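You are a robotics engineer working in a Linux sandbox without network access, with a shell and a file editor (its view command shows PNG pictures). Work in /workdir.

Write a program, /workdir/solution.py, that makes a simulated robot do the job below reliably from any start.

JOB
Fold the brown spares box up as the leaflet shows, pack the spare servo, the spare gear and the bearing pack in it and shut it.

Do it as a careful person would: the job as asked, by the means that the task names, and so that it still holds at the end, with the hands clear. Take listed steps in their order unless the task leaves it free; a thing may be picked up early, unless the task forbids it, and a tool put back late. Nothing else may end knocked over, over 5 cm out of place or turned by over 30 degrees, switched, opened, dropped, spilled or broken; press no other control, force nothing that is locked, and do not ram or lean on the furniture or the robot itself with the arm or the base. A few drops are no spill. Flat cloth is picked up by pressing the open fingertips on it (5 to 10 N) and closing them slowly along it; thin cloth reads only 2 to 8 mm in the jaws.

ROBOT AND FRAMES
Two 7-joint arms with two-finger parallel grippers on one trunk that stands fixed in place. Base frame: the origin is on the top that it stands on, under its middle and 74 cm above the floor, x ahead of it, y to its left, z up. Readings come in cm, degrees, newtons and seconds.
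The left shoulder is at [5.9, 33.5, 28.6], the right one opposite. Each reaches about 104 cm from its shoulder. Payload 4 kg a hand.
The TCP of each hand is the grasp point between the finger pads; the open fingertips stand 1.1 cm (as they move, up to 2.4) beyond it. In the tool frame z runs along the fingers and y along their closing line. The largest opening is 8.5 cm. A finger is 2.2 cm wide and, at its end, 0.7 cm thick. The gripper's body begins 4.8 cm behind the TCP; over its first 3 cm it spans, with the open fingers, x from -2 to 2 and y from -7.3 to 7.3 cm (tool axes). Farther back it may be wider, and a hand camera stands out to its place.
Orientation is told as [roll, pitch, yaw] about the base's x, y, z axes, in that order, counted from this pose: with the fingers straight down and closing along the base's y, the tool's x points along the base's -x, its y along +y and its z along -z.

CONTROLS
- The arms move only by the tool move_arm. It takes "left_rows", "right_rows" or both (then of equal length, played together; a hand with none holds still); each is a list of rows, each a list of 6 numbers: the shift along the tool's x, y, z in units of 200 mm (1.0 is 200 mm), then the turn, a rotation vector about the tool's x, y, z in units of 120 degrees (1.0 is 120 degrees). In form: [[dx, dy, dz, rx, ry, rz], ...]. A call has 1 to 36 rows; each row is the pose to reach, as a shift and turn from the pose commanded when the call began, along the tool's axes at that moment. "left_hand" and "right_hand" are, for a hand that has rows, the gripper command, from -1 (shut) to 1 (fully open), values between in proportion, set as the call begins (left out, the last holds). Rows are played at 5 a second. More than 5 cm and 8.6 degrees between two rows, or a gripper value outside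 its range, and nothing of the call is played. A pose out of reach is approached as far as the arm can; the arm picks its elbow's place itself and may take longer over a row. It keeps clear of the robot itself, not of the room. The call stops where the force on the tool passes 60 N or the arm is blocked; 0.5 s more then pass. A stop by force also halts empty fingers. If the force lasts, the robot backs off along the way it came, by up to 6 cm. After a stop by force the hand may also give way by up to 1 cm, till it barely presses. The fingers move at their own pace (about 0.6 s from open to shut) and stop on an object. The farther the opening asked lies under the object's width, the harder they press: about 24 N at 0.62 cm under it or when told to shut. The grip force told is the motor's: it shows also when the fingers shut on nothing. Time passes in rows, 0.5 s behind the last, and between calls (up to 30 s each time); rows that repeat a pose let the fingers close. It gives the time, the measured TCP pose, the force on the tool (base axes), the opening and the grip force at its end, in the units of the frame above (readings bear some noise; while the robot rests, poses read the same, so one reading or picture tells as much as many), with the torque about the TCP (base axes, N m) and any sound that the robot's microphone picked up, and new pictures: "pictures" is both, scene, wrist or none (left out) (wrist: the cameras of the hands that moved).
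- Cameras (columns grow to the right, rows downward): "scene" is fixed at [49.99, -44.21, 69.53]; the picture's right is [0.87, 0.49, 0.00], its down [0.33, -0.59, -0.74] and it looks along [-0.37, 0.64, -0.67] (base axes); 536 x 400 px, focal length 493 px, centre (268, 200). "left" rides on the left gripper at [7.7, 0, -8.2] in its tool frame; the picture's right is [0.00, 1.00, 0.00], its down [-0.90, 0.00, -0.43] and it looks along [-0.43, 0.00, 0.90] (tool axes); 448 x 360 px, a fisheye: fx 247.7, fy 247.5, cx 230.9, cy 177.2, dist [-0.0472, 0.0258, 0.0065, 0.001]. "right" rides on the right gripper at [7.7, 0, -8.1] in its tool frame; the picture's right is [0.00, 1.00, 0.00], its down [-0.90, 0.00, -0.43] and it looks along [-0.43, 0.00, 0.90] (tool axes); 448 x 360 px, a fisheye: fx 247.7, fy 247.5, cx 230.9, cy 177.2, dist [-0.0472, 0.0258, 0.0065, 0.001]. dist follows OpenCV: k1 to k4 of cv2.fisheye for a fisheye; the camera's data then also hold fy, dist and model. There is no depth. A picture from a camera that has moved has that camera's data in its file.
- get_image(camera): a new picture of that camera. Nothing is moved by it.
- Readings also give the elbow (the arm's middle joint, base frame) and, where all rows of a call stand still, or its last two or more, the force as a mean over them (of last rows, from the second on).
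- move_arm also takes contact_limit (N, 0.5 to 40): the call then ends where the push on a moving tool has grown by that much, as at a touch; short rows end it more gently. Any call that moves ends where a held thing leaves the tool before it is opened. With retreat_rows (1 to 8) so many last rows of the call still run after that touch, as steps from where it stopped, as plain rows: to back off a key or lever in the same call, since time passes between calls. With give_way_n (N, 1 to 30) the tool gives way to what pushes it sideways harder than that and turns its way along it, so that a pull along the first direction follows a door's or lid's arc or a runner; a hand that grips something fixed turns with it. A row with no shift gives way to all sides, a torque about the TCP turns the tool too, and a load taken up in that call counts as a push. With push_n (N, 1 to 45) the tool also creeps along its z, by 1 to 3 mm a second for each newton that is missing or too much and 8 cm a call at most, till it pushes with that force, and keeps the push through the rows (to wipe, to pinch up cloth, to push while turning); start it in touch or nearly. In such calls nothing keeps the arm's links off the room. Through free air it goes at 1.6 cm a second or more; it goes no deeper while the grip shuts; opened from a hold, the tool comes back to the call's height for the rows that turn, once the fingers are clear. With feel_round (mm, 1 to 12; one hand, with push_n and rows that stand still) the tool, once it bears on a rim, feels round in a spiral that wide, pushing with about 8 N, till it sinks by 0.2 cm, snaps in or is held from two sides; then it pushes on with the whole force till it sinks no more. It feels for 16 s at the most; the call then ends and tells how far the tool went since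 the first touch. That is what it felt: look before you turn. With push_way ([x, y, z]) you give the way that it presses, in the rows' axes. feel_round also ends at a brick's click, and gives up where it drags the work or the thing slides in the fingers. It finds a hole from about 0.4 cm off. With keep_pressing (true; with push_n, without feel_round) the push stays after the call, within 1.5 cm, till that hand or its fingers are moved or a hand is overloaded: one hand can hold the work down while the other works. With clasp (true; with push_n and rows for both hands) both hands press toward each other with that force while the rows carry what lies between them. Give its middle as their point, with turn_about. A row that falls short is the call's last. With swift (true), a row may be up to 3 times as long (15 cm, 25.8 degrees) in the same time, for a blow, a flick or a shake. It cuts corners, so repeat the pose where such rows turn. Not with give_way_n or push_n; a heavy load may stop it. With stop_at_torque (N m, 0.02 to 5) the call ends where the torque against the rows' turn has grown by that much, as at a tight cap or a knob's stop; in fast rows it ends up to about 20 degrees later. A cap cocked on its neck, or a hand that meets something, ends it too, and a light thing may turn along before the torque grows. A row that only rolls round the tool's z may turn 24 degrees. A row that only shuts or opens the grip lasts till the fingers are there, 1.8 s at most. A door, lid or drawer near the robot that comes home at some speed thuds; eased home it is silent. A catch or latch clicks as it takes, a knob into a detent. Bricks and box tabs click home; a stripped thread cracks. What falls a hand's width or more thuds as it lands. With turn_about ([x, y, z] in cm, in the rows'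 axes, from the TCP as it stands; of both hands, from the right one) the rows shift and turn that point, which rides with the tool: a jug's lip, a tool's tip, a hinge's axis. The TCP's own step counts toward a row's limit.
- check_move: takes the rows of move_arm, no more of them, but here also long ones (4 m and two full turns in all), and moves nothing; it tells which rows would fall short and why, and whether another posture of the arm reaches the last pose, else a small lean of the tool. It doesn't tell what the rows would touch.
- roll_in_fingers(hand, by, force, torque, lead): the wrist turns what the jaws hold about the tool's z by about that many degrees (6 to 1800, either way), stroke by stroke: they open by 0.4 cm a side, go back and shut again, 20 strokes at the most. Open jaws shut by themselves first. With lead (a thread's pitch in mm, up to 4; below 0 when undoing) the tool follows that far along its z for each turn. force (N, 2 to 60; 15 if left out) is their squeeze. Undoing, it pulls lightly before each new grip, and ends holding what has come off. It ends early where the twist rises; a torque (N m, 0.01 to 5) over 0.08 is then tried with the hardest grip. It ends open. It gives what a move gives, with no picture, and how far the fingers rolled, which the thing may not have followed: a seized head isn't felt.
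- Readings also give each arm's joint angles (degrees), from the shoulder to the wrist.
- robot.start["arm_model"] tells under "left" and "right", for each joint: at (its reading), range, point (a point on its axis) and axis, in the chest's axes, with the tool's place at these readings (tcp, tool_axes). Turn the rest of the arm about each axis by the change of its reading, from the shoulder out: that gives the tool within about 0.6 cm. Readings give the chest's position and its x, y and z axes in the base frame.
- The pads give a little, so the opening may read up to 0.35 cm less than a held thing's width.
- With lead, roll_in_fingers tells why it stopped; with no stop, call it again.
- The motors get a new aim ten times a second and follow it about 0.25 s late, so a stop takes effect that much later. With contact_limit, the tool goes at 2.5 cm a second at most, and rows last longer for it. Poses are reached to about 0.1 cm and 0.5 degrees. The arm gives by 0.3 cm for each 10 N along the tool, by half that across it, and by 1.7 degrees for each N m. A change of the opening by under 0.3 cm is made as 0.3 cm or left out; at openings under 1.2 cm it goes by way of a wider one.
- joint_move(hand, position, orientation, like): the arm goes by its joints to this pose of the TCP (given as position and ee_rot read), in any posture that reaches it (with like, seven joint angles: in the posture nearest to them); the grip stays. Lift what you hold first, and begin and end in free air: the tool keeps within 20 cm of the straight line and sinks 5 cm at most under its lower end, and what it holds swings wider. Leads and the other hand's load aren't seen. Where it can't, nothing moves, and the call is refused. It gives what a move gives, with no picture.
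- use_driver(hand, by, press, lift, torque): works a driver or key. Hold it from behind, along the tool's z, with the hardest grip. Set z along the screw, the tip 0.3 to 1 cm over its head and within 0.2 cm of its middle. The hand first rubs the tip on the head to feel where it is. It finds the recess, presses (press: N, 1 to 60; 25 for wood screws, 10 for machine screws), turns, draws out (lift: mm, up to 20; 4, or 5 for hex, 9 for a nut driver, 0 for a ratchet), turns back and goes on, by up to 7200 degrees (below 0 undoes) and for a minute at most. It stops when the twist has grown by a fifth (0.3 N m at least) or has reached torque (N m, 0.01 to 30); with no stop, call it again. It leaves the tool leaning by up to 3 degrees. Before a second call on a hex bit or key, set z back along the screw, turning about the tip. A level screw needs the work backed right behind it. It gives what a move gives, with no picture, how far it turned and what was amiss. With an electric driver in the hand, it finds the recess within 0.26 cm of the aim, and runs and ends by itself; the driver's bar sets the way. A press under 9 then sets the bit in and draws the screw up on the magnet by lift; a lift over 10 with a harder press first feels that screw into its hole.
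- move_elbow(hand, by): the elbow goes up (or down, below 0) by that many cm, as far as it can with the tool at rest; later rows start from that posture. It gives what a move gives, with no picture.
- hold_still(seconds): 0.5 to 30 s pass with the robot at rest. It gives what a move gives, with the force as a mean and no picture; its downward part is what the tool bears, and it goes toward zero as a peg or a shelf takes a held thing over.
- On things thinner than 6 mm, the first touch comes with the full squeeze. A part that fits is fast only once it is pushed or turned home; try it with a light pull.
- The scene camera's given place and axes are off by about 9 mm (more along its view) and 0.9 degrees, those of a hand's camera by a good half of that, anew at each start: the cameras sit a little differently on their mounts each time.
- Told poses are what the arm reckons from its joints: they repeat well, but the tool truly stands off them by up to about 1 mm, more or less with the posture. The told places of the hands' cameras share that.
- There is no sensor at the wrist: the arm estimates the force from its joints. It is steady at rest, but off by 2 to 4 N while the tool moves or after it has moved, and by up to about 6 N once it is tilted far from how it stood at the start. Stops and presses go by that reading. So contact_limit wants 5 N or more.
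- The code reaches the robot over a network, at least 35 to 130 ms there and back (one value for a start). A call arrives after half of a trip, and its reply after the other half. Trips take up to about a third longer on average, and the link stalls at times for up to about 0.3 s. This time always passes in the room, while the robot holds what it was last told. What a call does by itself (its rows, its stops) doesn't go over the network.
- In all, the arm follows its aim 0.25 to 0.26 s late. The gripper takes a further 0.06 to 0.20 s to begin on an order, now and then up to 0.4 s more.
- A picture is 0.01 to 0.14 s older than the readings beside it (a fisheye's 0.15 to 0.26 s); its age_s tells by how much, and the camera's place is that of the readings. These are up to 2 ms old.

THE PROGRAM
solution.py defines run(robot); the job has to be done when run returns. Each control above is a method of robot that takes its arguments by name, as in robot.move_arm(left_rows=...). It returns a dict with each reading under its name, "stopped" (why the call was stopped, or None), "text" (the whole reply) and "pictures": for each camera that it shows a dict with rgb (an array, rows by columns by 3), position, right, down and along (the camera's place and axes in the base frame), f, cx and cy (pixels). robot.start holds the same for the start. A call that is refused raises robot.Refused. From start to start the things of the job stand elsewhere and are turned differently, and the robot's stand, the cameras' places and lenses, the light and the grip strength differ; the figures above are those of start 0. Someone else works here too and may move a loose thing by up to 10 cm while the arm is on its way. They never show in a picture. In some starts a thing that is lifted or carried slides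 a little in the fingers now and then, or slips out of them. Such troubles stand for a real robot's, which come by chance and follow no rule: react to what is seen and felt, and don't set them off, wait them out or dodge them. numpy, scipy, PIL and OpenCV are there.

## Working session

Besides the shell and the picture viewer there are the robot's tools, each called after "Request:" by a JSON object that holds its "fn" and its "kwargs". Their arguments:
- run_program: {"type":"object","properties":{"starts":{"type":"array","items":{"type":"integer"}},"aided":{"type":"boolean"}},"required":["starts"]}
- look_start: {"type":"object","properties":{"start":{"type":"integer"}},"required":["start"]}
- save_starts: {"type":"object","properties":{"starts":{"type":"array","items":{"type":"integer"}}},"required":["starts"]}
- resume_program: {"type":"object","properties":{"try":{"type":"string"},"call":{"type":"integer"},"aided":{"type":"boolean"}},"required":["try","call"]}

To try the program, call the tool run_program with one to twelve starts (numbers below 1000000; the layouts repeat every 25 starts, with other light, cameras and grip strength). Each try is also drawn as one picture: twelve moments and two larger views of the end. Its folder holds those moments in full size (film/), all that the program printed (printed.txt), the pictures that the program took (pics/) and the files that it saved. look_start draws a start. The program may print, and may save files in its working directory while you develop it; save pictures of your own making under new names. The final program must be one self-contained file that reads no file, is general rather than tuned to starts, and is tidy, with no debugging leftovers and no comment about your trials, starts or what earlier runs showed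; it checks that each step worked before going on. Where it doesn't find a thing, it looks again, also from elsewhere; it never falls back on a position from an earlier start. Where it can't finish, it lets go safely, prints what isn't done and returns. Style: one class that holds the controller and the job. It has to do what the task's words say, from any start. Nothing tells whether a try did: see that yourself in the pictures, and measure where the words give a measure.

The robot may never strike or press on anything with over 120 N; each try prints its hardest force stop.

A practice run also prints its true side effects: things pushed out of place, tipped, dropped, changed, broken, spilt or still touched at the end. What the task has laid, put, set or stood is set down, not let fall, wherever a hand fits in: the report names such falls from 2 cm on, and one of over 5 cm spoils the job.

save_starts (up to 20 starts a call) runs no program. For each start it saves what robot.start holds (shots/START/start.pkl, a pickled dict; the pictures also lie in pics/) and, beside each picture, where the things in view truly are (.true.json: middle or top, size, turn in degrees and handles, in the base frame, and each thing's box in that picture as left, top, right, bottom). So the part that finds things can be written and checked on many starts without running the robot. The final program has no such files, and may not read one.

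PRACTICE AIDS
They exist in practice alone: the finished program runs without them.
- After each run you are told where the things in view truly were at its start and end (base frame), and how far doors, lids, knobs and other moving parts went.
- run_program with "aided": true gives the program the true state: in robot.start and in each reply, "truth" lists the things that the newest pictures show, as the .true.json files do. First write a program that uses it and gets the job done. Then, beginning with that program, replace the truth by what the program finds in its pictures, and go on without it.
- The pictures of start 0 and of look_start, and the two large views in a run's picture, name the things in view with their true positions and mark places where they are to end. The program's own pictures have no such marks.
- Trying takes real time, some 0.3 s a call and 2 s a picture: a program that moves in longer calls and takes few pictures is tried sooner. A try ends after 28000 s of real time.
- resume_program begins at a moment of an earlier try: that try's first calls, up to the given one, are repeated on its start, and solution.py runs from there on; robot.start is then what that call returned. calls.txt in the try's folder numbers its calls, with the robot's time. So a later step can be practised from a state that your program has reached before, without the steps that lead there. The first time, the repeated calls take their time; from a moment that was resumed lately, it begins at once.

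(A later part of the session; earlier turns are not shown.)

Request:
{"fn": "run_program", "kwargs": {"starts": [11000,11001,11002,11003,11005,11006,11009,11011,11014,11016,11020,11023]}}

```text
start 11000: the program ran to its end; ended at 1573 s after 889 calls; force stops 0; side effects: none; picture: runs/143_start11000/film.png
truly, at the start (base frame, cm): brown spares box middle [15.9, 13.5, 0.2], turned 9.0 degrees; spare servo middle [16.8, -14.1, 1.0], turned -32.0 degrees; brown spares box inside top [15.9, 13.7, 0.3], turned 9.0 degrees; spare gear middle [4.2, -11.8, 1.0], turned -132.0 degrees; bearing pack middle [17.8, 60.9, 1.1], turned -113.0 degrees; brown spares box right front ear middle [29.4, 5.3, 0.2], turned to -0.0 degrees (shut 90.0, open 0.0); brown spares box right side middle [27.8, 15.4, 0.2], turned to 0.0 degrees (shut 90.0, open 0.0); brown spares box wall top middle [17.9, 0.9, 0.2], turned to -0.0 degrees (shut 90.0, open 0.0); brown spares box front wall middle [17.5, 3.6, 0.2], turned to -0.0 degrees (shut 90.0, open 0.0); brown spares box inner wall middle [18.3, -1.8, 0.2], turned to 0.0 degrees (shut 90.0, open 0.0); brown spares box right back ear middle [26.3, 25.3, 0.2], turned to 0.0 degrees (shut 90.0, open 0.0); brown spares box back wall middle [14.3, 23.5, 0.2], turned to -0.0 degrees (shut 90.0, open 0.0); brown spares box left front ear middle [5.6, 1.5, 0.2], turned to -0.0 degrees (shut 90.0, open 0.0); brown spares box right lid wing middle [23.7, 34.9, 0.2], turned to 0.0 degrees (shut 90.0, open 0.0); brown spares box left side middle [4.0, 11.7, 0.2], turned to 0.0 degrees (shut 90.0, open 0.0)
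truly, at the end (base frame, cm): brown spares box inside top [21.8, -19.7, 0.3], turned -6.0 degrees
truly, parts that move: brown spares box right front ear turns from 90 (shut) to 0 (open) degrees: -0 at the start, -16.8 to 157.6 on the way, 89.6 at the end; brown spares box right side turns from 90 (shut) to 0 (open) degrees: 0 at the start, 0 to 142.1 on the way, 89.7 at the end; brown spares box wall top turns from 90 (shut) to 0 (open) degrees: -0 at the start, -2 to 90.2 on the way, 85.6 at the end; brown spares box front wall turns from 90 (shut) to 0 (open) degrees: -0 at the start, -0 to 90.8 on the way, 89.5 at the end; brown spares box inner wall turns from 90 (shut) to 0 (open) degrees: 0 at the start, 0 to 126.7 on the way, 94.9 at the end; brown spares box right back ear turns from 90 (shut) to 0 (open) degrees: 0 at the start, -16.8 to 154.9 on the way, 89.4 at the end; brown spares box back wall turns from 90 (shut) to 0 (open) degrees: -0 at the start, -0.1 to 90.6 on the way, 87.5 at the end; brown spares box left front ear turns from 90 (shut) to 0 (open) degrees: -0 at the start, -13.5 to 159.2 on the way, 89.6 at the end
The box is folded, packed and shut.

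start 11001: the program ran to its end; ended at 1627 s after 923 calls; force stops 0; side effects: none; picture: runs/143_start11001/film.png
truly, at the start (base frame, cm): brown spares box middle [15.4, -15.1, 0.2], turned 167.0 degrees; spare servo middle [4.7, 15.0, 1.0], turned 163.0 degrees; brown spares box inside top [15.4, -15.2, 0.3], turned 167.0 degrees; spare gear middle [18.8, 12.7, 1.0], turned 46.0 degrees; bearing pack middle [18.5, -58.9, 1.1], turned -152.0 degrees; box leaflet middle [46.6, -17.8, 13.3], turned -85.0 degrees; brown spares box left front ear middle [29.4, -7.7, 0.2], turned to -0.0 degrees (shut 90.0, open 0.0); brown spares box left side middle [27.2, -17.7, 0.2], turned to 0.0 degrees (shut 90.0, open 0.0); brown spares box left lid wing middle [21.8, -36.9, 0.2], turned to 0.0 degrees (shut 90.0, open 0.0)
truly, at the end (base frame, cm): brown spares box inside top [24.6, 24.2, 0.3], turned -42.0 degrees; box leaflet middle [46.6, -17.8, 13.3], turned -85.0 degrees
truly, parts that move: brown spares box left front ear turns from 90 (shut) to 0 (open) degrees: -0 at the start, -6 to 159.6 on the way, 89.6 at the end; brown spares box left side turns from 90 (shut) to 0 (open) degrees: 0 at the start, 0 to 137.4 on the way, 89.7 at the end; brown spares box left lid wing turns from 90 (shut) to 0 (open) degrees: 0 at the start, 0 to 156 on the way, 92.6 at the end; brown spares box right front ear turns from 90 (shut) to 0 (open) degrees: -0 at the start, -13.7 to 158.4 on the way, 89.6 at the end; brown spares box inner wall turns from 90 (shut) to 0 (open) degrees: 0 at the start, 0 to 125.8 on the way, 93.8 at the end; brown spares box wall top turns from 90 (shut) to 0 (open) degrees: -0 at the start, -2 to 90.9 on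 the way, 86.7 at the end; brown spares box front wall turns from 90 (shut) to 0 (open) degrees: -0 at the start, -0.3 to 91.9 on the way, 89.5 at the end; brown spares box right side turns from 90 (shut) to 0 (open) degrees: 0 at the start, 0 to 141.1 on the way, 89.7 at the end
The box is folded, packed and shut.

start 11002: the program ran to its end; ended at 1679 s after 977 calls; force stops 0; side effects: none; picture: runs/143_start11002/film.png
truly, at the start (base frame, cm): brown spares box middle [16.3, 16.0, 0.2], turned 176.0 degrees; spare servo middle [15.5, 42.8, 1.0], turned -163.0 degrees; brown spares box inside top [16.2, 15.9, 0.3], turned 176.0 degrees; spare gear middle [7.9, 56.5, 1.0], turned -140.0 degrees; bearing pack middle [16.5, -24.0, 1.1], turned -45.0 degrees; box leaflet middle [43.7, 15.2, 13.3], turned -103.0 degrees; brown spares box left back ear middle [27.6, 5.3, 0.2], turned to 0.0 degrees (shut 90.0, open 0.0); brown spares box left lid wing middle [26.0, -4.6, 0.2], turned to 0.0 degrees (shut 90.0, open 0.0); brown spares box left side middle [28.3, 15.3, 0.2], turned to 0.0 degrees (shut 90.0, open 0.0); brown spares box back wall middle [15.6, 6.0, 0.2], turned to -0.0 degrees (shut 90.0, open 0.0); brown spares box lid middle [15.0, -3.5, 0.2], turned to 0.0 degrees (shut 90.0, open 0.0); brown spares box left front ear middle [28.9, 25.5, 0.2], turned to -0.0 degrees (shut 90.0, open 0.0); brown spares box lid flap middle [14.4, -12.6, 0.2], turned to 0.0 degrees (shut 90.0, open 0.0); brown spares box front wall middle [16.9, 26.1, 0.2], turned to -0.0 degrees (shut 90.0, open 0.0); brown spares box wall top middle [17.1, 28.8, 0.2], turned to -0.0 degrees (shut 90.0, open 0.0); brown spares box right lid wing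 middle [4.0, -3.1, 0.2], turned to 0.0 degrees (shut 90.0, open 0.0)
truly, at the end (base frame, cm): brown spares box inside top [25.5, -26.4, 0.3], turned -138.0 degrees; box leaflet middle [43.7, 15.2, 13.3], turned -103.0 degrees
truly, parts that move: brown spares box left back ear turns from 90 (shut) to 0 (open) degrees: 0 at the start, -11.7 to 149.8 on the way, 89.4 at the end; brown spares box left lid wing turns from 90 (shut) to 0 (open) degrees: 0 at the start, 0 to 157 on the way, 93.2 at the end; brown spares box left side turns from 90 (shut) to 0 (open) degrees: 0 at the start, 0 to 140.1 on the way, 89.7 at the end; brown spares box back wall turns from 90 (shut) to 0 (open) degrees: -0 at the start, -0.2 to 90.5 on the way, 87.5 at the end; brown spares box lid turns from 90 (shut) to 0 (open) degrees: 0 at the start, -0.3 to 94.7 on the way, 94.7 at the end; brown spares box left front ear turns from 90 (shut) to 0 (open) degrees: -0 at the start, -11.7 to 155.8 on the way, 89.6 at the end; brown spares box lid flap turns from 90 (shut) to 0 (open) degrees: 0 at the start, 0 to 100.3 on the way, 84.6 at the end; brown spares box front wall turns from 90 (shut) to 0 (open) degrees: -0 at the start, -0 to 91.5 on the way, 89.4 at the end
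The box is folded, packed and shut.

start 11003: the program ran to its end; ended at 1586 s after 924 calls; force stops 0; side effects: none; picture: runs/143_start11003/film.png
truly, at the start (base frame, cm): brown spares box middle [16.5, 6.3, 0.2], turned -8.0 degrees; spare servo middle [6.4, -21.7, 1.0], turned -10.0 degrees; brown spares box inside top [16.6, 6.5, 0.3], turned -8.0 degrees; spare gear middle [18.0, -19.4, 1.0], turned -59.0 degrees; bearing pack middle [18.7, 55.1, 1.1], turned -132.0 degrees; brown spares box right side middle [28.5, 4.6, 0.2], turned to 0.0 degrees (shut 90.0, open 0.0); brown spares box right front ear middle [27.0, -5.5, 0.2], turned to -0.0 degrees (shut 90.0, open 0.0); brown spares box right lid wing middle [30.2, 24.5, 0.2], turned to 0.0 degrees (shut 90.0, open 0.0); brown spares box lid flap middle [20.5, 34.7, 0.2], turned to 0.0 degrees (shut 90.0, open 0.0); brown spares box right back ear middle [29.8, 14.5, 0.2], turned to 0.0 degrees (shut 90.0, open 0.0); brown spares box lid middle [19.3, 25.7, 0.2], turned to 0.0 degrees (shut 90.0, open 0.0); brown spares box front wall middle [15.1, -3.7, 0.2], turned to -0.0 degrees (shut 90.0, open 0.0); brown spares box wall top middle [14.7, -6.4, 0.2], turned to -0.0 degrees (shut 90.0, open 0.0); brown spares box inner wall middle [14.4, -9.1, 0.2], turned to 0.0 degrees (shut 90.0, open 0.0); brown spares box back wall middle [17.9, 16.3, 0.2], turned to -0.0 degrees (shut 90.0, open 0.0)
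truly, at the end (base frame, cm): 
truly, parts that move: brown spares box right side turns from 90 (shut) to 0 (open) degrees: 0 at the start, 0 to 139 on the way, 89.9 at the end; brown spares box right front ear turns from 90 (shut) to 0 (open) degrees: -0 at the start, -9.2 to 157.8 on the way, 89.6 at the end; brown spares box right lid wing turns from 90 (shut) to 0 (open) degrees: 0 at the start, 0 to 160.4 on the way, 95.2 at the end; brown spares box lid flap turns from 90 (shut) to 0 (open) degrees: 0 at the start, 0 to 96.8 on the way, 83.8 at the end; brown spares box right back ear turns from 90 (shut) to 0 (open) degrees: 0 at the start, -9.2 to 157.8 on the way, 89.4 at the end; brown spares box lid turns from 90 (shut) to 0 (open) degrees: 0 at the start, -0.3 to 94.7 on the way, 94.7 at the end; brown spares box front wall turns from 90 (shut) to 0 (open) degrees: -0 at the start, -0 to 91.4 on the way, 89.5 at the end; brown spares box wall top turns from 90 (shut) to 0 (open) degrees: -0 at the start, -2.1 to 89.7 on the way, 85.6 at the end
The box is folded, packed and shut.

start 11005: the program ran to its end; ended at 1584 s after 925 calls; force stops 0; side effects: none; picture: runs/143_start11005/film.png
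truly, at the start (base frame, cm): brown spares box middle [20.2, -8.5, 0.2], turned 166.0 degrees; spare servo middle [33.1, 15.0, 1.0], turned -37.0 degrees; brown spares box inside top [20.1, -8.6, 0.3], turned 166.0 degrees; spare gear middle [11.2, 24.6, 1.0], turned 98.0 degrees; bearing pack middle [23.4, -55.9, 1.1], turned 122.0 degrees; box leaflet middle [50.0, -18.7, 13.3], turned -93.0 degrees; brown spares box left front ear middle [34.3, -1.5, 0.2], turned to -0.0 degrees (shut 90.0, open 0.0); brown spares box left side middle [31.9, -11.4, 0.2], turned to 0.0 degrees (shut 90.0, open 0.0); brown spares box left lid wing middle [26.0, -30.5, 0.2], turned to 0.0 degrees (shut 90.0, open 0.0); brown spares box inner wall middle [23.9, 6.6, 0.2], turned to 0.0 degrees (shut 90.0, open 0.0); brown spares box wall top middle [23.3, 4.0, 0.2], turned to -0.0 degrees (shut 90.0, open 0.0); brown spares box left back ear middle [29.4, -21.1, 0.2], turned to 0.0 degrees (shut 90.0, open 0.0); brown spares box front wall middle [22.6, 1.3, 0.2], turned to -0.0 degrees (shut 90.0, open 0.0)
truly, at the end (base frame, cm): box leaflet middle [50.0, -18.7, 13.3], turned -93.0 degrees
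truly, parts that move: brown spares box left front ear turns from 90 (shut) to 0 (open) degrees: -0 at the start, -11.5 to 156.3 on the way, 89.6 at the end; brown spares box left side turns from 90 (shut) to 0 (open) degrees: 0 at the start, 0 to 140 on the way, 89.8 at the end; brown spares box left lid wing turns from 90 (shut) to 0 (open) degrees: 0 at the start, 0 to 157.5 on the way, 93.5 at the end; brown spares box inner wall turns from 90 (shut) to 0 (open) degrees: 0 at the start, 0 to 125 on the way, 92.4 at the end; brown spares box wall top turns from 90 (shut) to 0 (open) degrees: -0 at the start, -1.2 to 90.3 on the way, 87 at the end; brown spares box left back ear turns from 90 (shut) to 0 (open) degrees: 0 at the start, -11.5 to 155.5 on the way, 89.4 at the end; brown spares box front wall turns from 90 (shut) to 0 (open) degrees: -0 at the start, -0.1 to 90.8 on the way, 89.4 at the end; brown spares box right front ear turns from 90 (shut) to 0 (open) degrees: -0 at the start, -8 to 154.5 on the way, 89.6 at the end
The box is folded, packed and shut.

start 11006: the program ran to its end; ended at 1796 s after 958 calls; force stops 0; side effects: none; picture: runs/143_start11006/film.png
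truly, at the start (base frame, cm): brown spares box middle [8.8, -17.6, 0.2], turned 168.0 degrees; spare servo middle [24.5, 16.8, 1.0], turned 75.0 degrees; brown spares box inside top [8.8, -17.8, 0.3], turned 168.0 degrees; spare gear middle [7.3, 9.0, 1.0], turned -72.0 degrees; bearing pack middle [21.6, -44.3, 1.1], turned -123.0 degrees; box leaflet middle [43.7, -11.5, 13.3], turned -75.0 degrees; brown spares box left front ear middle [22.8, -10.2, 0.2], turned to -0.0 degrees (shut 90.0, open 0.0); brown spares box left side middle [20.6, -20.2, 0.2], turned to 0.0 degrees (shut 90.0, open 0.0); brown spares box inner wall middle [12.1, -2.5, 0.2], turned to 0.0 degrees (shut 90.0, open 0.0); brown spares box wall top middle [11.6, -5.1, 0.2], turned to -0.0 degrees (shut 90.0, open 0.0); brown spares box front wall middle [11.0, -7.8, 0.2], turned to -0.0 degrees (shut 90.0, open 0.0); brown spares box left back ear middle [18.5, -30.0, 0.2], turned to 0.0 degrees (shut 90.0, open 0.0); brown spares box left lid wing middle [15.4, -39.5, 0.2], turned to 0.0 degrees (shut 90.0, open 0.0)
truly, at the end (base frame, cm): brown spares box inside top [24.0, 24.8, 0.3], turned -42.0 degrees; box leaflet middle [43.7, -11.5, 13.3], turned -75.0 degrees
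truly, parts that move: brown spares box left front ear turns from 90 (shut) to 0 (open) degrees: -0 at the start, -13.5 to 170.5 on the way, 89.6 at the end; brown spares box left side turns from 90 (shut) to 0 (open) degrees: 0 at the start, 0 to 141 on the way, 89.6 at the end; brown spares box inner wall turns from 90 (shut) to 0 (open) degrees: 0 at the start, 0 to 126.4 on the way, 94.2 at the end; brown spares box wall top turns from 90 (shut) to 0 (open) degrees: -0 at the start, -0.3 to 90.7 on the way, 86 at the end; brown spares box front wall turns from 90 (shut) to 0 (open) degrees: -0 at the start, -0 to 92 on the way, 89.5 at the end; brown spares box left back ear turns from 90 (shut) to 0 (open) degrees: 0 at the start, -13.4 to 157 on the way, 89.4 at the end; brown spares box left lid wing turns from 90 (shut) to 0 (open) degrees: 0 at the start, 0 to 157.1 on the way, 93.3 at the end; brown spares box right front ear turns from 90 (shut) to 0 (open) degrees: -0 at the start, -13.8 to 157.9 on the way, 89.6 at the end
The box is folded, packed and shut.

start 11009: the program ran to its end; ended at 1393 s after 756 calls; force stops 0; side effects: none; picture: runs/143_start11009/film.png
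truly, at the start (base frame, cm): brown spares box middle [26.1, -26.3, 0.2], turned -20.0 degrees; spare servo middle [26.2, -51.5, 1.0], turned 91.0 degrees; brown spares box inside top [26.2, -26.2, 0.3], turned -20.0 degrees; spare gear middle [21.9, -61.0, 1.0], turned 47.0 degrees; bearing pack middle [8.9, 15.2, 1.1], turned -118.0 degrees; brown spares box lid flap middle [35.8, 0.7, 0.2], turned to 0.0 degrees (shut 90.0, open 0.0); brown spares box lid middle [32.7, -7.8, 0.2], turned to 0.0 degrees (shut 90.0, open 0.0); brown spares box right lid wing middle [43.2, -11.2, 0.2], turned to 0.0 degrees (shut 90.0, open 0.0); brown spares box left lid wing middle [22.4, -3.8, 0.2], turned to 0.0 degrees (shut 90.0, open 0.0); brown spares box back wall middle [29.5, -16.8, 0.2], turned to -0.0 degrees (shut 90.0, open 0.0); brown spares box right back ear middle [40.8, -20.9, 0.2], turned to 0.0 degrees (shut 90.0, open 0.0); brown spares box right front ear middle [34.0, -40.0, 0.2], turned to -0.0 degrees (shut 90.0, open 0.0); brown spares box left back ear middle [18.1, -12.8, 0.2], turned to 0.0 degrees (shut 90.0, open 0.0); brown spares box right side middle [37.5, -30.4, 0.2], turned to 0.0 degrees (shut 90.0, open 0.0); brown spares box inner wall middle [20.9, -40.9, 0.2], turned to 0.0 degrees (shut 90.0, open 0.0); brown spares box wall top middle [21.8, -38.4, 0.2], turned to -0.0 degrees (shut 90.0, open 0.0)
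truly, at the end (base frame, cm): 
truly, parts that move: brown spares box lid flap turns from 90 (shut) to 0 (open) degrees: 0 at the start, 0 to 98.9 on the way, 83.2 at the end; brown spares box lid turns from 90 (shut) to 0 (open) degrees: 0 at the start, -0.4 to 95.1 on the way, 95.1 at the end; brown spares box right lid wing turns from 90 (shut) to 0 (open) degrees: 0 at the start, 0 to 161.8 on the way, 96.1 at the end; brown spares box left lid wing turns from 90 (shut) to 0 (open) degrees: 0 at the start, 0 to 157.7 on the way, 93.5 at the end; brown spares box back wall turns from 90 (shut) to 0 (open) degrees: -0 at the start, -0.2 to 90.6 on the way, 87.6 at the end; brown spares box right back ear turns from 90 (shut) to 0 (open) degrees: 0 at the start, -15 to 156.6 on the way, 89.4 at the end; brown spares box right front ear turns from 90 (shut) to 0 (open) degrees: -0 at the start, -15 to 162.7 on the way, 89.6 at the end; brown spares box left back ear turns from 90 (shut) to 0 (open) degrees: 0 at the start, -7.4 to 160.2 on the way, 89.6 at the end
The box is folded, packed and shut.

start 11011: the program ran to its end; ended at 1478 s after 856 calls; force stops 0; side effects: none; picture: runs/143_start11011/film.png
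truly, at the start (base frame, cm): brown spares box middle [8.7, 15.9, 0.2], turned -171.0 degrees; spare servo middle [32.1, 42.4, 1.0], turned 49.0 degrees; brown spares box inside top [8.7, 15.7, 0.3], turned -171.0 degrees; spare gear middle [22.0, 40.2, 1.0], turned 1.0 degrees; bearing pack middle [13.0, -21.7, 1.1], turned 163.0 degrees; box leaflet middle [43.5, 1.6, 13.3], turned -103.0 degrees; brown spares box left back ear middle [22.1, 7.8, 0.2], turned to 0.0 degrees (shut 90.0, open 0.0); brown spares box left lid wing middle [22.7, -2.1, 0.2], turned to 0.0 degrees (shut 90.0, open 0.0); brown spares box left side middle [20.6, 17.7, 0.2], turned to 0.0 degrees (shut 90.0, open 0.0); brown spares box back wall middle [10.3, 5.9, 0.2], turned to -0.0 degrees (shut 90.0, open 0.0); brown spares box lid middle [11.7, -3.5, 0.2], turned to 0.0 degrees (shut 90.0, open 0.0); brown spares box left front ear middle [19.0, 27.8, 0.2], turned to -0.0 degrees (shut 90.0, open 0.0); brown spares box lid flap middle [13.1, -12.5, 0.2], turned to 0.0 degrees (shut 90.0, open 0.0); brown spares box front wall middle [7.1, 25.8, 0.2], turned to -0.0 degrees (shut 90.0, open 0.0); brown spares box wall top middle [6.7, 28.5, 0.2], turned to -0.0 degrees (shut 90.0, open 0.0)
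truly, at the end (base frame, cm): box leaflet middle [43.5, 1.6, 13.3], turned -103.0 degrees
truly, parts that move: brown spares box left back ear turns from 90 (shut) to 0 (open) degrees: 0 at the start, -8.8 to 157 on the way, 89.5 at the end; brown spares box left lid wing turns from 90 (shut) to 0 (open) degrees: 0 at the start, 0 to 156.5 on the way, 92.9 at the end; brown spares box left side turns from 90 (shut) to 0 (open) degrees: 0 at the start, 0 to 138.8 on the way, 89.6 at the end; brown spares box back wall turns from 90 (shut) to 0 (open) degrees: -0 at the start, -0.1 to 90.6 on the way, 87.5 at the end; brown spares box lid turns from 90 (shut) to 0 (open) degrees: 0 at the start, -0.3 to 94.7 on the way, 94.7 at the end; brown spares box left front ear turns from 90 (shut) to 0 (open) degrees: -0 at the start, -8.8 to 157.3 on the way, 89.6 at the end; brown spares box lid flap turns from 90 (shut) to 0 (open) degrees: 0 at the start, 0 to 98.5 on the way, 84.4 at the end; brown spares box front wall turns from 90 (shut) to 0 (open) degrees: -0 at the start, -0 to 91.2 on the way, 89.4 at the end
The box is folded, packed and shut.

start 11014: the program ran to its end; ended at 1531 s after 838 calls; force stops 0; side effects: none; picture: runs/143_start11014/film.png
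truly, at the start (base frame, cm): brown spares box middle [26.5, 35.7, 0.2], turned 123.0 degrees; spare servo middle [47.8, 50.7, 1.0], turned 21.0 degrees; brown spares box inside top [26.4, 35.6, 0.3], turned 123.0 degrees; spare gear middle [25.0, 57.5, 1.0], turned -45.0 degrees; bearing pack middle [3.2, -9.8, 1.1], turned 153.0 degrees; box leaflet middle [31.8, 1.8, 13.3], turned -149.0 degrees; brown spares box inner wall middle [39.6, 44.1, 0.2], turned to 0.0 degrees (shut 90.0, open 0.0); brown spares box wall top middle [37.3, 42.6, 0.2], turned to -0.0 degrees (shut 90.0, open 0.0); brown spares box front wall middle [35.0, 41.1, 0.2], turned to -0.0 degrees (shut 90.0, open 0.0); brown spares box right front ear middle [28.7, 51.4, 0.2], turned to -0.0 degrees (shut 90.0, open 0.0); brown spares box left front ear middle [41.7, 31.1, 0.2], turned to -0.0 degrees (shut 90.0, open 0.0); brown spares box left back ear middle [24.6, 20.2, 0.2], turned to 0.0 degrees (shut 90.0, open 0.0); brown spares box right side middle [20.0, 45.9, 0.2], turned to 0.0 degrees (shut 90.0, open 0.0); brown spares box left side middle [33.0, 25.6, 0.2], turned to 0.0 degrees (shut 90.0, open 0.0); brown spares box left lid wing middle [15.7, 15.7, 0.2], turned to 0.0 degrees (shut 90.0, open 0.0)
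truly, at the end (base frame, cm): brown spares box inside top [26.8, 27.2, 0.3], turned -43.0 degrees; box leaflet middle [31.8, 1.8, 13.3], turned -149.0 degrees; brown spares box right side middle [33.8, 20.5, 2.6], turned to 89.9 degrees (shut 90.0, open 0.0); brown spares box wall top middle [21.7, 21.6, 5.0], turned to 85.7 degrees (shut 90.0, open 0.0); brown spares box right lid wing middle [33.7, 21.2, 2.8], turned to 93.6 degrees (shut 90.0, open 0.0); brown spares box front wall middle [21.5, 21.4, 2.6], turned to 89.4 degrees (shut 90.0, open 0.0); brown spares box inner wall middle [21.9, 21.9, 2.6], turned to 93.7 degrees (shut 90.0, open 0.0)
truly, parts that move: brown spares box inner wall turns from 90 (shut) to 0 (open) degrees: 0 at the start, 0 to 125.6 on the way, 93.7 at the end; brown spares box wall top turns from 90 (shut) to 0 (open) degrees: -0 at the start, -2 to 90 on the way, 85.7 at the end; brown spares box front wall turns from 90 (shut) to 0 (open) degrees: -0 at the start, -0.1 to 91.9 on the way, 89.4 at the end; brown spares box right front ear turns from 90 (shut) to 0 (open) degrees: -0 at the start, -9.6 to 154.2 on the way, 89.6 at the end; brown spares box left front ear turns from 90 (shut) to 0 (open) degrees: -0 at the start, -13 to 164.5 on the way, 89.6 at the end; brown spares box left back ear turns from 90 (shut) to 0 (open) degrees: 0 at the start, -13 to 154.3 on the way, 89.5 at the end; brown spares box right side turns from 90 (shut) to 0 (open) degrees: 0 at the start, 0 to 139.1 on the way, 89.9 at the end; brown spares box left side turns from 90 (shut) to 0 (open) degrees: 0 at the start, 0 to 140.8 on the way, 89.6 at the end
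The box is folded, packed and shut.

start 11016: the program ran to its end; ended at 1520 s after 880 calls; force stops 0; side effects: none; picture: runs/143_start11016/film.png
truly, at the start (base frame, cm): brown spares box middle [27.2, 38.5, 0.2], turned 151.0 degrees; spare servo middle [31.5, 63.1, 1.0], turned 170.0 degrees; brown spares box inside top [27.1, 38.4, 0.3], turned 151.0 degrees; spare gear middle [46.9, 57.7, 1.0], turned -30.0 degrees; bearing pack middle [12.6, 7.8, 1.1], turned 143.0 degrees; box leaflet middle [31.6, -3.4, 13.3], turned -150.0 degrees; brown spares box front wall middle [32.1, 47.3, 0.2], turned to -0.0 degrees (shut 90.0, open 0.0); brown spares box left lid wing middle [27.1, 15.7, 0.2], turned to 0.0 degrees (shut 90.0, open 0.0); brown spares box wall top middle [33.5, 49.7, 0.2], turned to -0.0 degrees (shut 90.0, open 0.0); brown spares box inner wall middle [34.8, 52.0, 0.2], turned to 0.0 degrees (shut 90.0, open 0.0); brown spares box left front ear middle [42.7, 41.6, 0.2], turned to -0.0 degrees (shut 90.0, open 0.0); brown spares box left back ear middle [32.8, 23.9, 0.2], turned to 0.0 degrees (shut 90.0, open 0.0); brown spares box left side middle [37.7, 32.6, 0.2], turned to 0.0 degrees (shut 90.0, open 0.0); brown spares box right front ear middle [21.7, 53.3, 0.2], turned to -0.0 degrees (shut 90.0, open 0.0); brown spares box right side middle [16.7, 44.4, 0.2], turned to 0.0 degrees (shut 90.0, open 0.0); brown spares box back wall middle [22.3, 29.7, 0.2], turned to -0.0 degrees (shut 90.0, open 0.0)
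truly, at the end (base frame, cm): brown spares box inside top [27.4, 24.2, 0.3], turned -29.0 degrees; box leaflet middle [31.6, -3.4, 13.3], turned -150.0 degrees; brown spares box wall top middle [23.7, 17.6, 5.0], turned to 85.4 degrees (shut 90.0, open 0.0); brown spares box front wall middle [23.6, 17.3, 2.6], turned to 89.4 degrees (shut 90.0, open 0.0); brown spares box inner wall middle [23.9, 18.0, 2.6], turned to 94.2 degrees (shut 90.0, open 0.0); brown spares box lid flap middle [24.1, 18.3, 2.4], turned to 84.4 degrees (shut 90.0, open 0.0); brown spares box right side middle [35.7, 19.4, 2.6], turned to 89.6 degrees (shut 90.0, open 0.0); brown spares box right lid wing middle [35.4, 20.1, 2.8], turned to 94.2 degrees (shut 90.0, open 0.0)
truly, parts that move: brown spares box front wall turns from 90 (shut) to 0 (open) degrees: -0 at the start, -0.1 to 93.1 on the way, 89.4 at the end; brown spares box left lid wing turns from 90 (shut) to 0 (open) degrees: 0 at the start, 0 to 158 on the way, 93.8 at the end; brown spares box wall top turns from 90 (shut) to 0 (open) degrees: -0 at the start, -2 to 90 on the way, 85.4 at the end; brown spares box inner wall turns from 90 (shut) to 0 (open) degrees: 0 at the start, 0 to 130.3 on the way, 94.2 at the end; brown spares box left front ear turns from 90 (shut) to 0 (open) degrees: -0 at the start, -5 to 159.5 on the way, 89.6 at the end; brown spares box left back ear turns from 90 (shut) to 0 (open) degrees: 0 at the start, -5 to 153.2 on the way, 89.4 at the end; brown spares box left side turns from 90 (shut) to 0 (open) degrees: 0 at the start, 0 to 136.7 on the way, 89.6 at the end; brown spares box right front ear turns from 90 (shut) to 0 (open) degrees: -0 at the start, -8.3 to 159.4 on the way, 89.6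 at the end
solution.py:1036: RuntimeWarning: divide by zero encountered in divide
  hit = (a + (b - a) * (a[:, 2] / (a[:, 2] - b[2]))[:, None])[:, :2]
solution.py:1036: RuntimeWarning: invalid value encountered in multiply
  hit = (a + (b - a) * (a[:, 2] / (a[:, 2] - b[2]))[:, None])[:, :2]
The box is folded, packed and shut.

start 11020: the program ran to its end; ended at 1681 s after 902 calls; force stops 0; side effects: none; picture: runs/143_start11020/film.png
truly, at the start (base frame, cm): brown spares box middle [12.4, -14.9, 0.2], turned 177.0 degrees; spare servo middle [15.3, 21.7, 1.0], turned 127.0 degrees; brown spares box inside top [12.4, -15.1, 0.3], turned 177.0 degrees; spare gear middle [1.0, 9.4, 1.0], turned 35.0 degrees; bearing pack middle [16.9, -56.8, 1.1], turned 1.0 degrees; box leaflet middle [41.6, -22.0, 13.3], turned -103.0 degrees; brown spares box left lid wing middle [22.3, -35.5, 0.2], turned to 0.0 degrees (shut 90.0, open 0.0); brown spares box left front ear middle [25.1, -5.4, 0.2], turned to -0.0 degrees (shut 90.0, open 0.0); brown spares box left side middle [24.5, -15.6, 0.2], turned to 0.0 degrees (shut 90.0, open 0.0); brown spares box lid flap middle [10.8, -43.6, 0.2], turned to 0.0 degrees (shut 90.0, open 0.0)
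truly, at the end (base frame, cm): brown spares box inside top [33.6, 32.9, 0.3], turned 176.0 degrees; box leaflet middle [41.6, -22.0, 13.3], turned -103.0 degrees
truly, parts that move: brown spares box left lid wing turns from 90 (shut) to 0 (open) degrees: 0 at the start, 0 to 159.6 on the way, 95 at the end; brown spares box left front ear turns from 90 (shut) to 0 (open) degrees: -0 at the start, -8.9 to 159.7 on the way, 89.6 at the end; brown spares box left side turns from 90 (shut) to 0 (open) degrees: 0 at the start, 0 to 138.8 on the way, 90 at the end; brown spares box lid flap turns from 90 (shut) to 0 (open) degrees: 0 at the start, 0 to 105.3 on the way, 84.8 at the end; brown spares box inner wall turns from 90 (shut) to 0 (open) degrees: 0 at the start, -1.8 to 124.9 on the way, 91.3 at the end; brown spares box wall top turns from 90 (shut) to 0 (open) degrees: -0 at the start, -0 to 90.9 on the way, 87.9 at the end; brown spares box front wall turns from 90 (shut) to 0 (open) degrees: -0 at the start, -0.8 to 91.5 on the way, 89.4 at the end; brown spares box right front ear turns from 90 (shut) to 0 (open) degrees: -0 at the start, -2.9 to 152.8 on the way, 89.6 at the end
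The box is folded, packed and shut.

start 11023: the program ran to its end; ended at 1623 s after 948 calls; force stops 0; side effects: none; picture: runs/143_start11023/film.png
truly, at the start (base frame, cm): brown spares box middle [10.7, 16.8, 0.2], turned -165.0 degrees; spare servo middle [17.4, 42.6, 1.0], turned 40.0 degrees; brown spares box inside top [10.8, 16.7, 0.3], turned -165.0 degrees; spare gear middle [15.3, 54.2, 1.0], turned 120.0 degrees; bearing pack middle [25.0, -17.1, 1.1], turned 173.0 degrees; box leaflet middle [41.9, 5.5, 13.3], turned -88.0 degrees; brown spares box left lid wing middle [26.7, 0.5, 0.2], turned to 0.0 degrees (shut 90.0, open 0.0); brown spares box left back ear middle [25.0, 10.4, 0.2], turned to 0.0 degrees (shut 90.0, open 0.0); brown spares box left front ear middle [19.6, 29.9, 0.2], turned to -0.0 degrees (shut 90.0, open 0.0); brown spares box lid middle [15.9, -2.1, 0.2], turned to 0.0 degrees (shut 90.0, open 0.0); brown spares box lid flap middle [18.4, -10.9, 0.2], turned to 0.0 degrees (shut 90.0, open 0.0); brown spares box left side middle [22.4, 20.0, 0.2], turned to 0.0 degrees (shut 90.0, open 0.0); brown spares box back wall middle [13.4, 7.1, 0.2], turned to -0.0 degrees (shut 90.0, open 0.0)
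truly, at the end (base frame, cm): brown spares box inside top [24.3, -25.9, 0.3], turned -135.0 degrees; box leaflet middle [41.9, 5.5, 13.3], turned -88.0 degrees
truly, parts that move: brown spares box left lid wing turns from 90 (shut) to 0 (open) degrees: 0 at the start, 0 to 157.3 on the way, 93.3 at the end; brown spares box left back ear turns from 90 (shut) to 0 (open) degrees: 0 at the start, -13.4 to 155.3 on the way, 89.4 at the end; brown spares box left front ear turns from 90 (shut) to 0 (open) degrees: -0 at the start, -13.4 to 159.6 on the way, 89.6 at the end; brown spares box lid turns from 90 (shut) to 0 (open) degrees: 0 at the start, -0.2 to 94.7 on the way, 94.7 at the end; brown spares box lid flap turns from 90 (shut) to 0 (open) degrees: 0 at the start, 0 to 99.6 on the way, 84.3 at the end; brown spares box left side turns from 90 (shut) to 0 (open) degrees: 0 at the start, 0 to 140.9 on the way, 89.9 at the end; brown spares box back wall turns from 90 (shut) to 0 (open) degrees: -0 at the start, -0.3 to 90.5 on the way, 87.5 at the end; brown spares box right lid wing turns from 90 (shut) to 0 (open) degrees: 0 at the start, 0 to 157.8 on the way, 93.6 at the end
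The box is folded, packed and shut.
```

```bash
cd /workdir && cat my/fin.py; python my/fin.py 143; sed -n 1022,1045p solution.py
```

```text
import sys,glob,cv2,numpy as np
# for each try: the look before the lid is shut (both hands, best for items), and the last look
rows=[]
def colour(im):
    h=cv2.cvtColor(im,cv2.COLOR_BGR2HSV); s=h[...,1]>130
    return min((s&((h[...,0]<6)|(h[...,0]>172))&(h[...,2]>60)).sum(),(s&(h[...,0]>100)&(h[...,0]<120)&(h[...,2]>60)).sum(),(s&(h[...,0]>22)&(h[...,0]<34)&(h[...,2]>140)).sum())
for d in sorted(glob.glob(f'/workdir/runs/{sys.argv[1]}_*')):
    fs=sorted(glob.glob(d+'/pics/*.png'),key=lambda f:int(f.split('/')[-1].split('_')[0]))
    hands=[f for f in fs[-10:-3] if 'scene' not in f]
    best=max(hands,key=lambda f:colour(cv2.imread(f)))
    ims=[cv2.imread(f) for f in (best,fs[-3],fs[-2])]
    ims=[cv2.resize(i[0:300,40:420],(266,210)) for i in ims]
    cv2.putText(ims[0],d[-4:]+' '+best.split('/')[-1][:-4],(2,14),0,0.5,(0,0,255),2); rows.append(np.hstack(ims))
if len(rows)%2: rows.append(rows[0]*0)
cv2.imwrite('/workdir/my/m.png',np.vstack([np.hstack(rows[i:i+2]) for i in range(0,len(rows),2)]))


def locate_box(views, table, angles, near):
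    """Search for the box within some way of a pose, and fit the likeliest of its poses."""
    fits = (fit_box(views, pose, angles, {}, reaches=(1.5, 0.8)) for pose in search_box(views, table, angles, near))
    return fit_box(views, max(fits, key=merit).pose, angles, {})


def in_sight(view, pose, angles, points):
    """Whether no panel stands between the camera and each point."""
    eye, local = to_local(pose, view.position), to_local(pose, points)
    clear = np.ones(len(points), bool)
    for name, (rot, shift) in fold(angles).items():
        a, b = ((place - shift) @ rot - CARD / 2 * Z for place in (local, eye))
        hit = (a + (b - a) * (a[:, 2] / (a[:, 2] - b[2]))[:, None])[:, :2]
        within = (hit > np.min(PANELS[name][3], 0)) & (hit < np.max(PANELS[name][3], 0))
        clear &= ~(within.all(1) & (a[:, 2] * np.sign(b[2]) < -0.1))
    return clear


def likeness(views, pose, angles):
    """How well a state of the box fits: its cut edges and folds show as lines, and its panels not as table."""
    marked = np.array([angles.get(name, 0.0) > 30 for name in PANELS] + [True])[RIM_CREASE]
    edge, ahead, within, above = (folded(pose, angles, RIM_PANEL, RIM_POINT + CARD / 2 * Z + step)
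```

View /workdir/my/m.png

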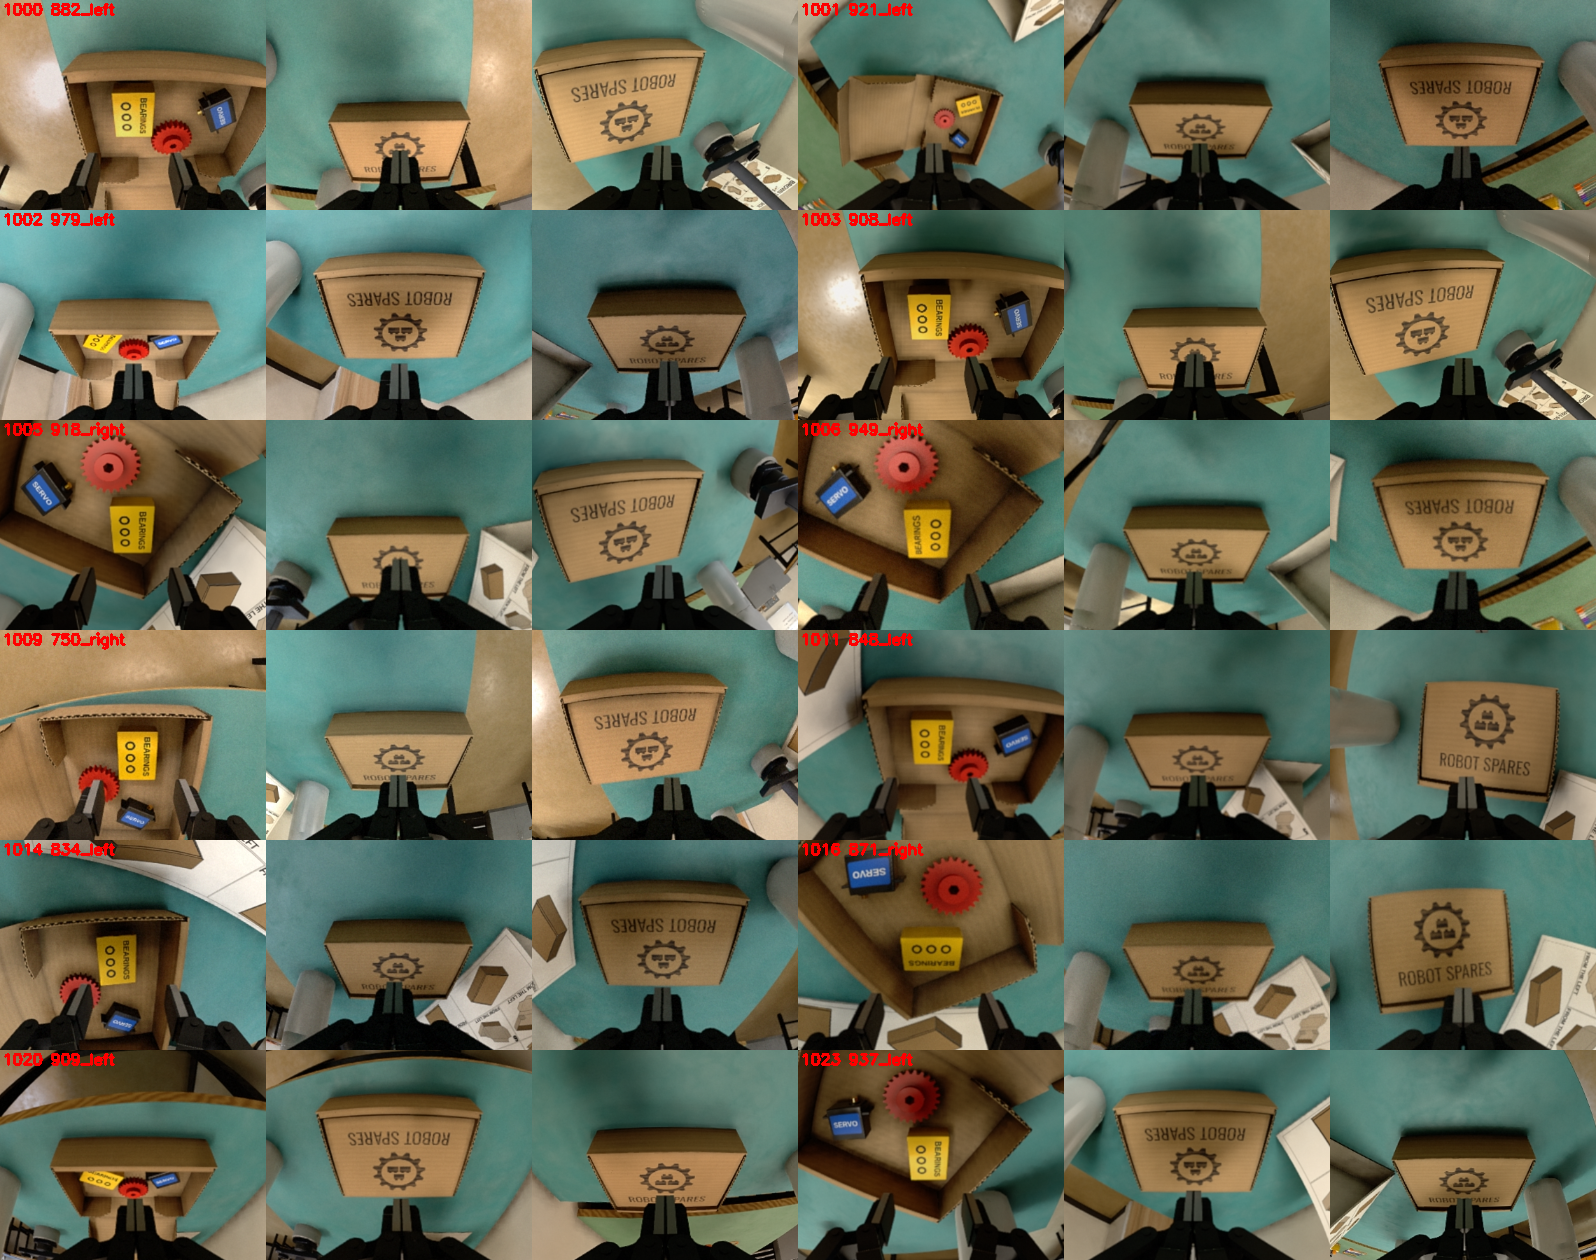

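```bash
cd /workdir && grep -n "in_sight(" solution.py; sed -n '/^def fit_box/,/^def locate_box/p' src/b_vision.py
```

```text
1030:def in_sight(view, pose, angles, points):
1053:        seen = marked & (sample(~view.hidden, line).min(0) > 0.9) & in_sight(view, pose, angles, edge)
def fit_box(views, pose, angles, free, reaches=(1.5, 0.8, 0.4, 0.3), known=None):
    """Fit the box's pose and its free creases (name -> how far each may be off) to the views' edges.

    Given the errors of the cameras' mounts as far as they are known, these are fitted too, and left in the views.
    """
    mounts = {view.camera: view.mount for view in views} if known else {}
    cameras = list(mounts)
    start = np.concatenate([pose, [angles.get(name, 0.0) for name in free], *(known[camera] for camera in cameras)])
    leeway = np.concatenate([[5.0, 5.0, 15.0], list(free.values()), *(MOUNT_ERROR[camera] for camera in cameras)])

    def unpack(values):
        for view in views if known else ():
            view.mount = values[3 + len(free):].reshape(-1, 6)[cameras.index(view.camera)]
        return values[:3], {**angles, **dict(zip(free, values[3:]))}

    def errors(values):
        state = unpack(values)
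        edges = [((project(view, folded(*state, panels, points)) - pixels) * normals).sum(-1)
                 for view, ((panels, points, pixels, normals), _) in zip(views, matches)]
        return np.concatenate([*edges, 2.0 * (values - start) / leeway])

    values = np.concatenate([start[:3 + len(free)], *mounts.values()])
    for reach in reaches:
        matches = [match_edges(view, *unpack(values), reach) for view in views]
        result = least_squares(errors, values, loss="soft_l1", f_scale=max(0.7, 3.0 * reach), x_scale=leeway,
                               max_nfev=8)
        values = result.x
    pose, angles = unpack(values)
    doubt = 2.0 * np.sqrt(np.diag(np.linalg.inv(result.jac.T @ result.jac)))
    found = np.bincount(np.concatenate([edges[0] for edges, _ in matches]), minlength=len(PANELS))
    missing = np.bincount(np.concatenate([panels for _, panels in matches]), minlength=len(PANELS))
    return SimpleNamespace(pose=pose, angles=angles, found=dict(zip(PANELS, found)), missing=dict(zip(PANELS, missing)),
                           doubt=dict(zip(["x", "y", "yaw", *free], doubt)), error=np.median(np.abs(result.fun)))


def merit(fit):
    return sum(fit.found.values()) - 2 * sum(fit.missing.values())


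def is_sound(fit):
    """Whether a fit rests on enough edges, with few against it, and looks like the pictures."""
    found, missing = sum(fit.found.values()), sum(fit.missing.values())
    sharp = max(fit.doubt["x"], fit.doubt["y"]) < 0.3
    return sharp and found > 60 and missing < 0.15 * found and fit.likeness > -0.4 * found


def locate_box(views, table, angles, near):
```

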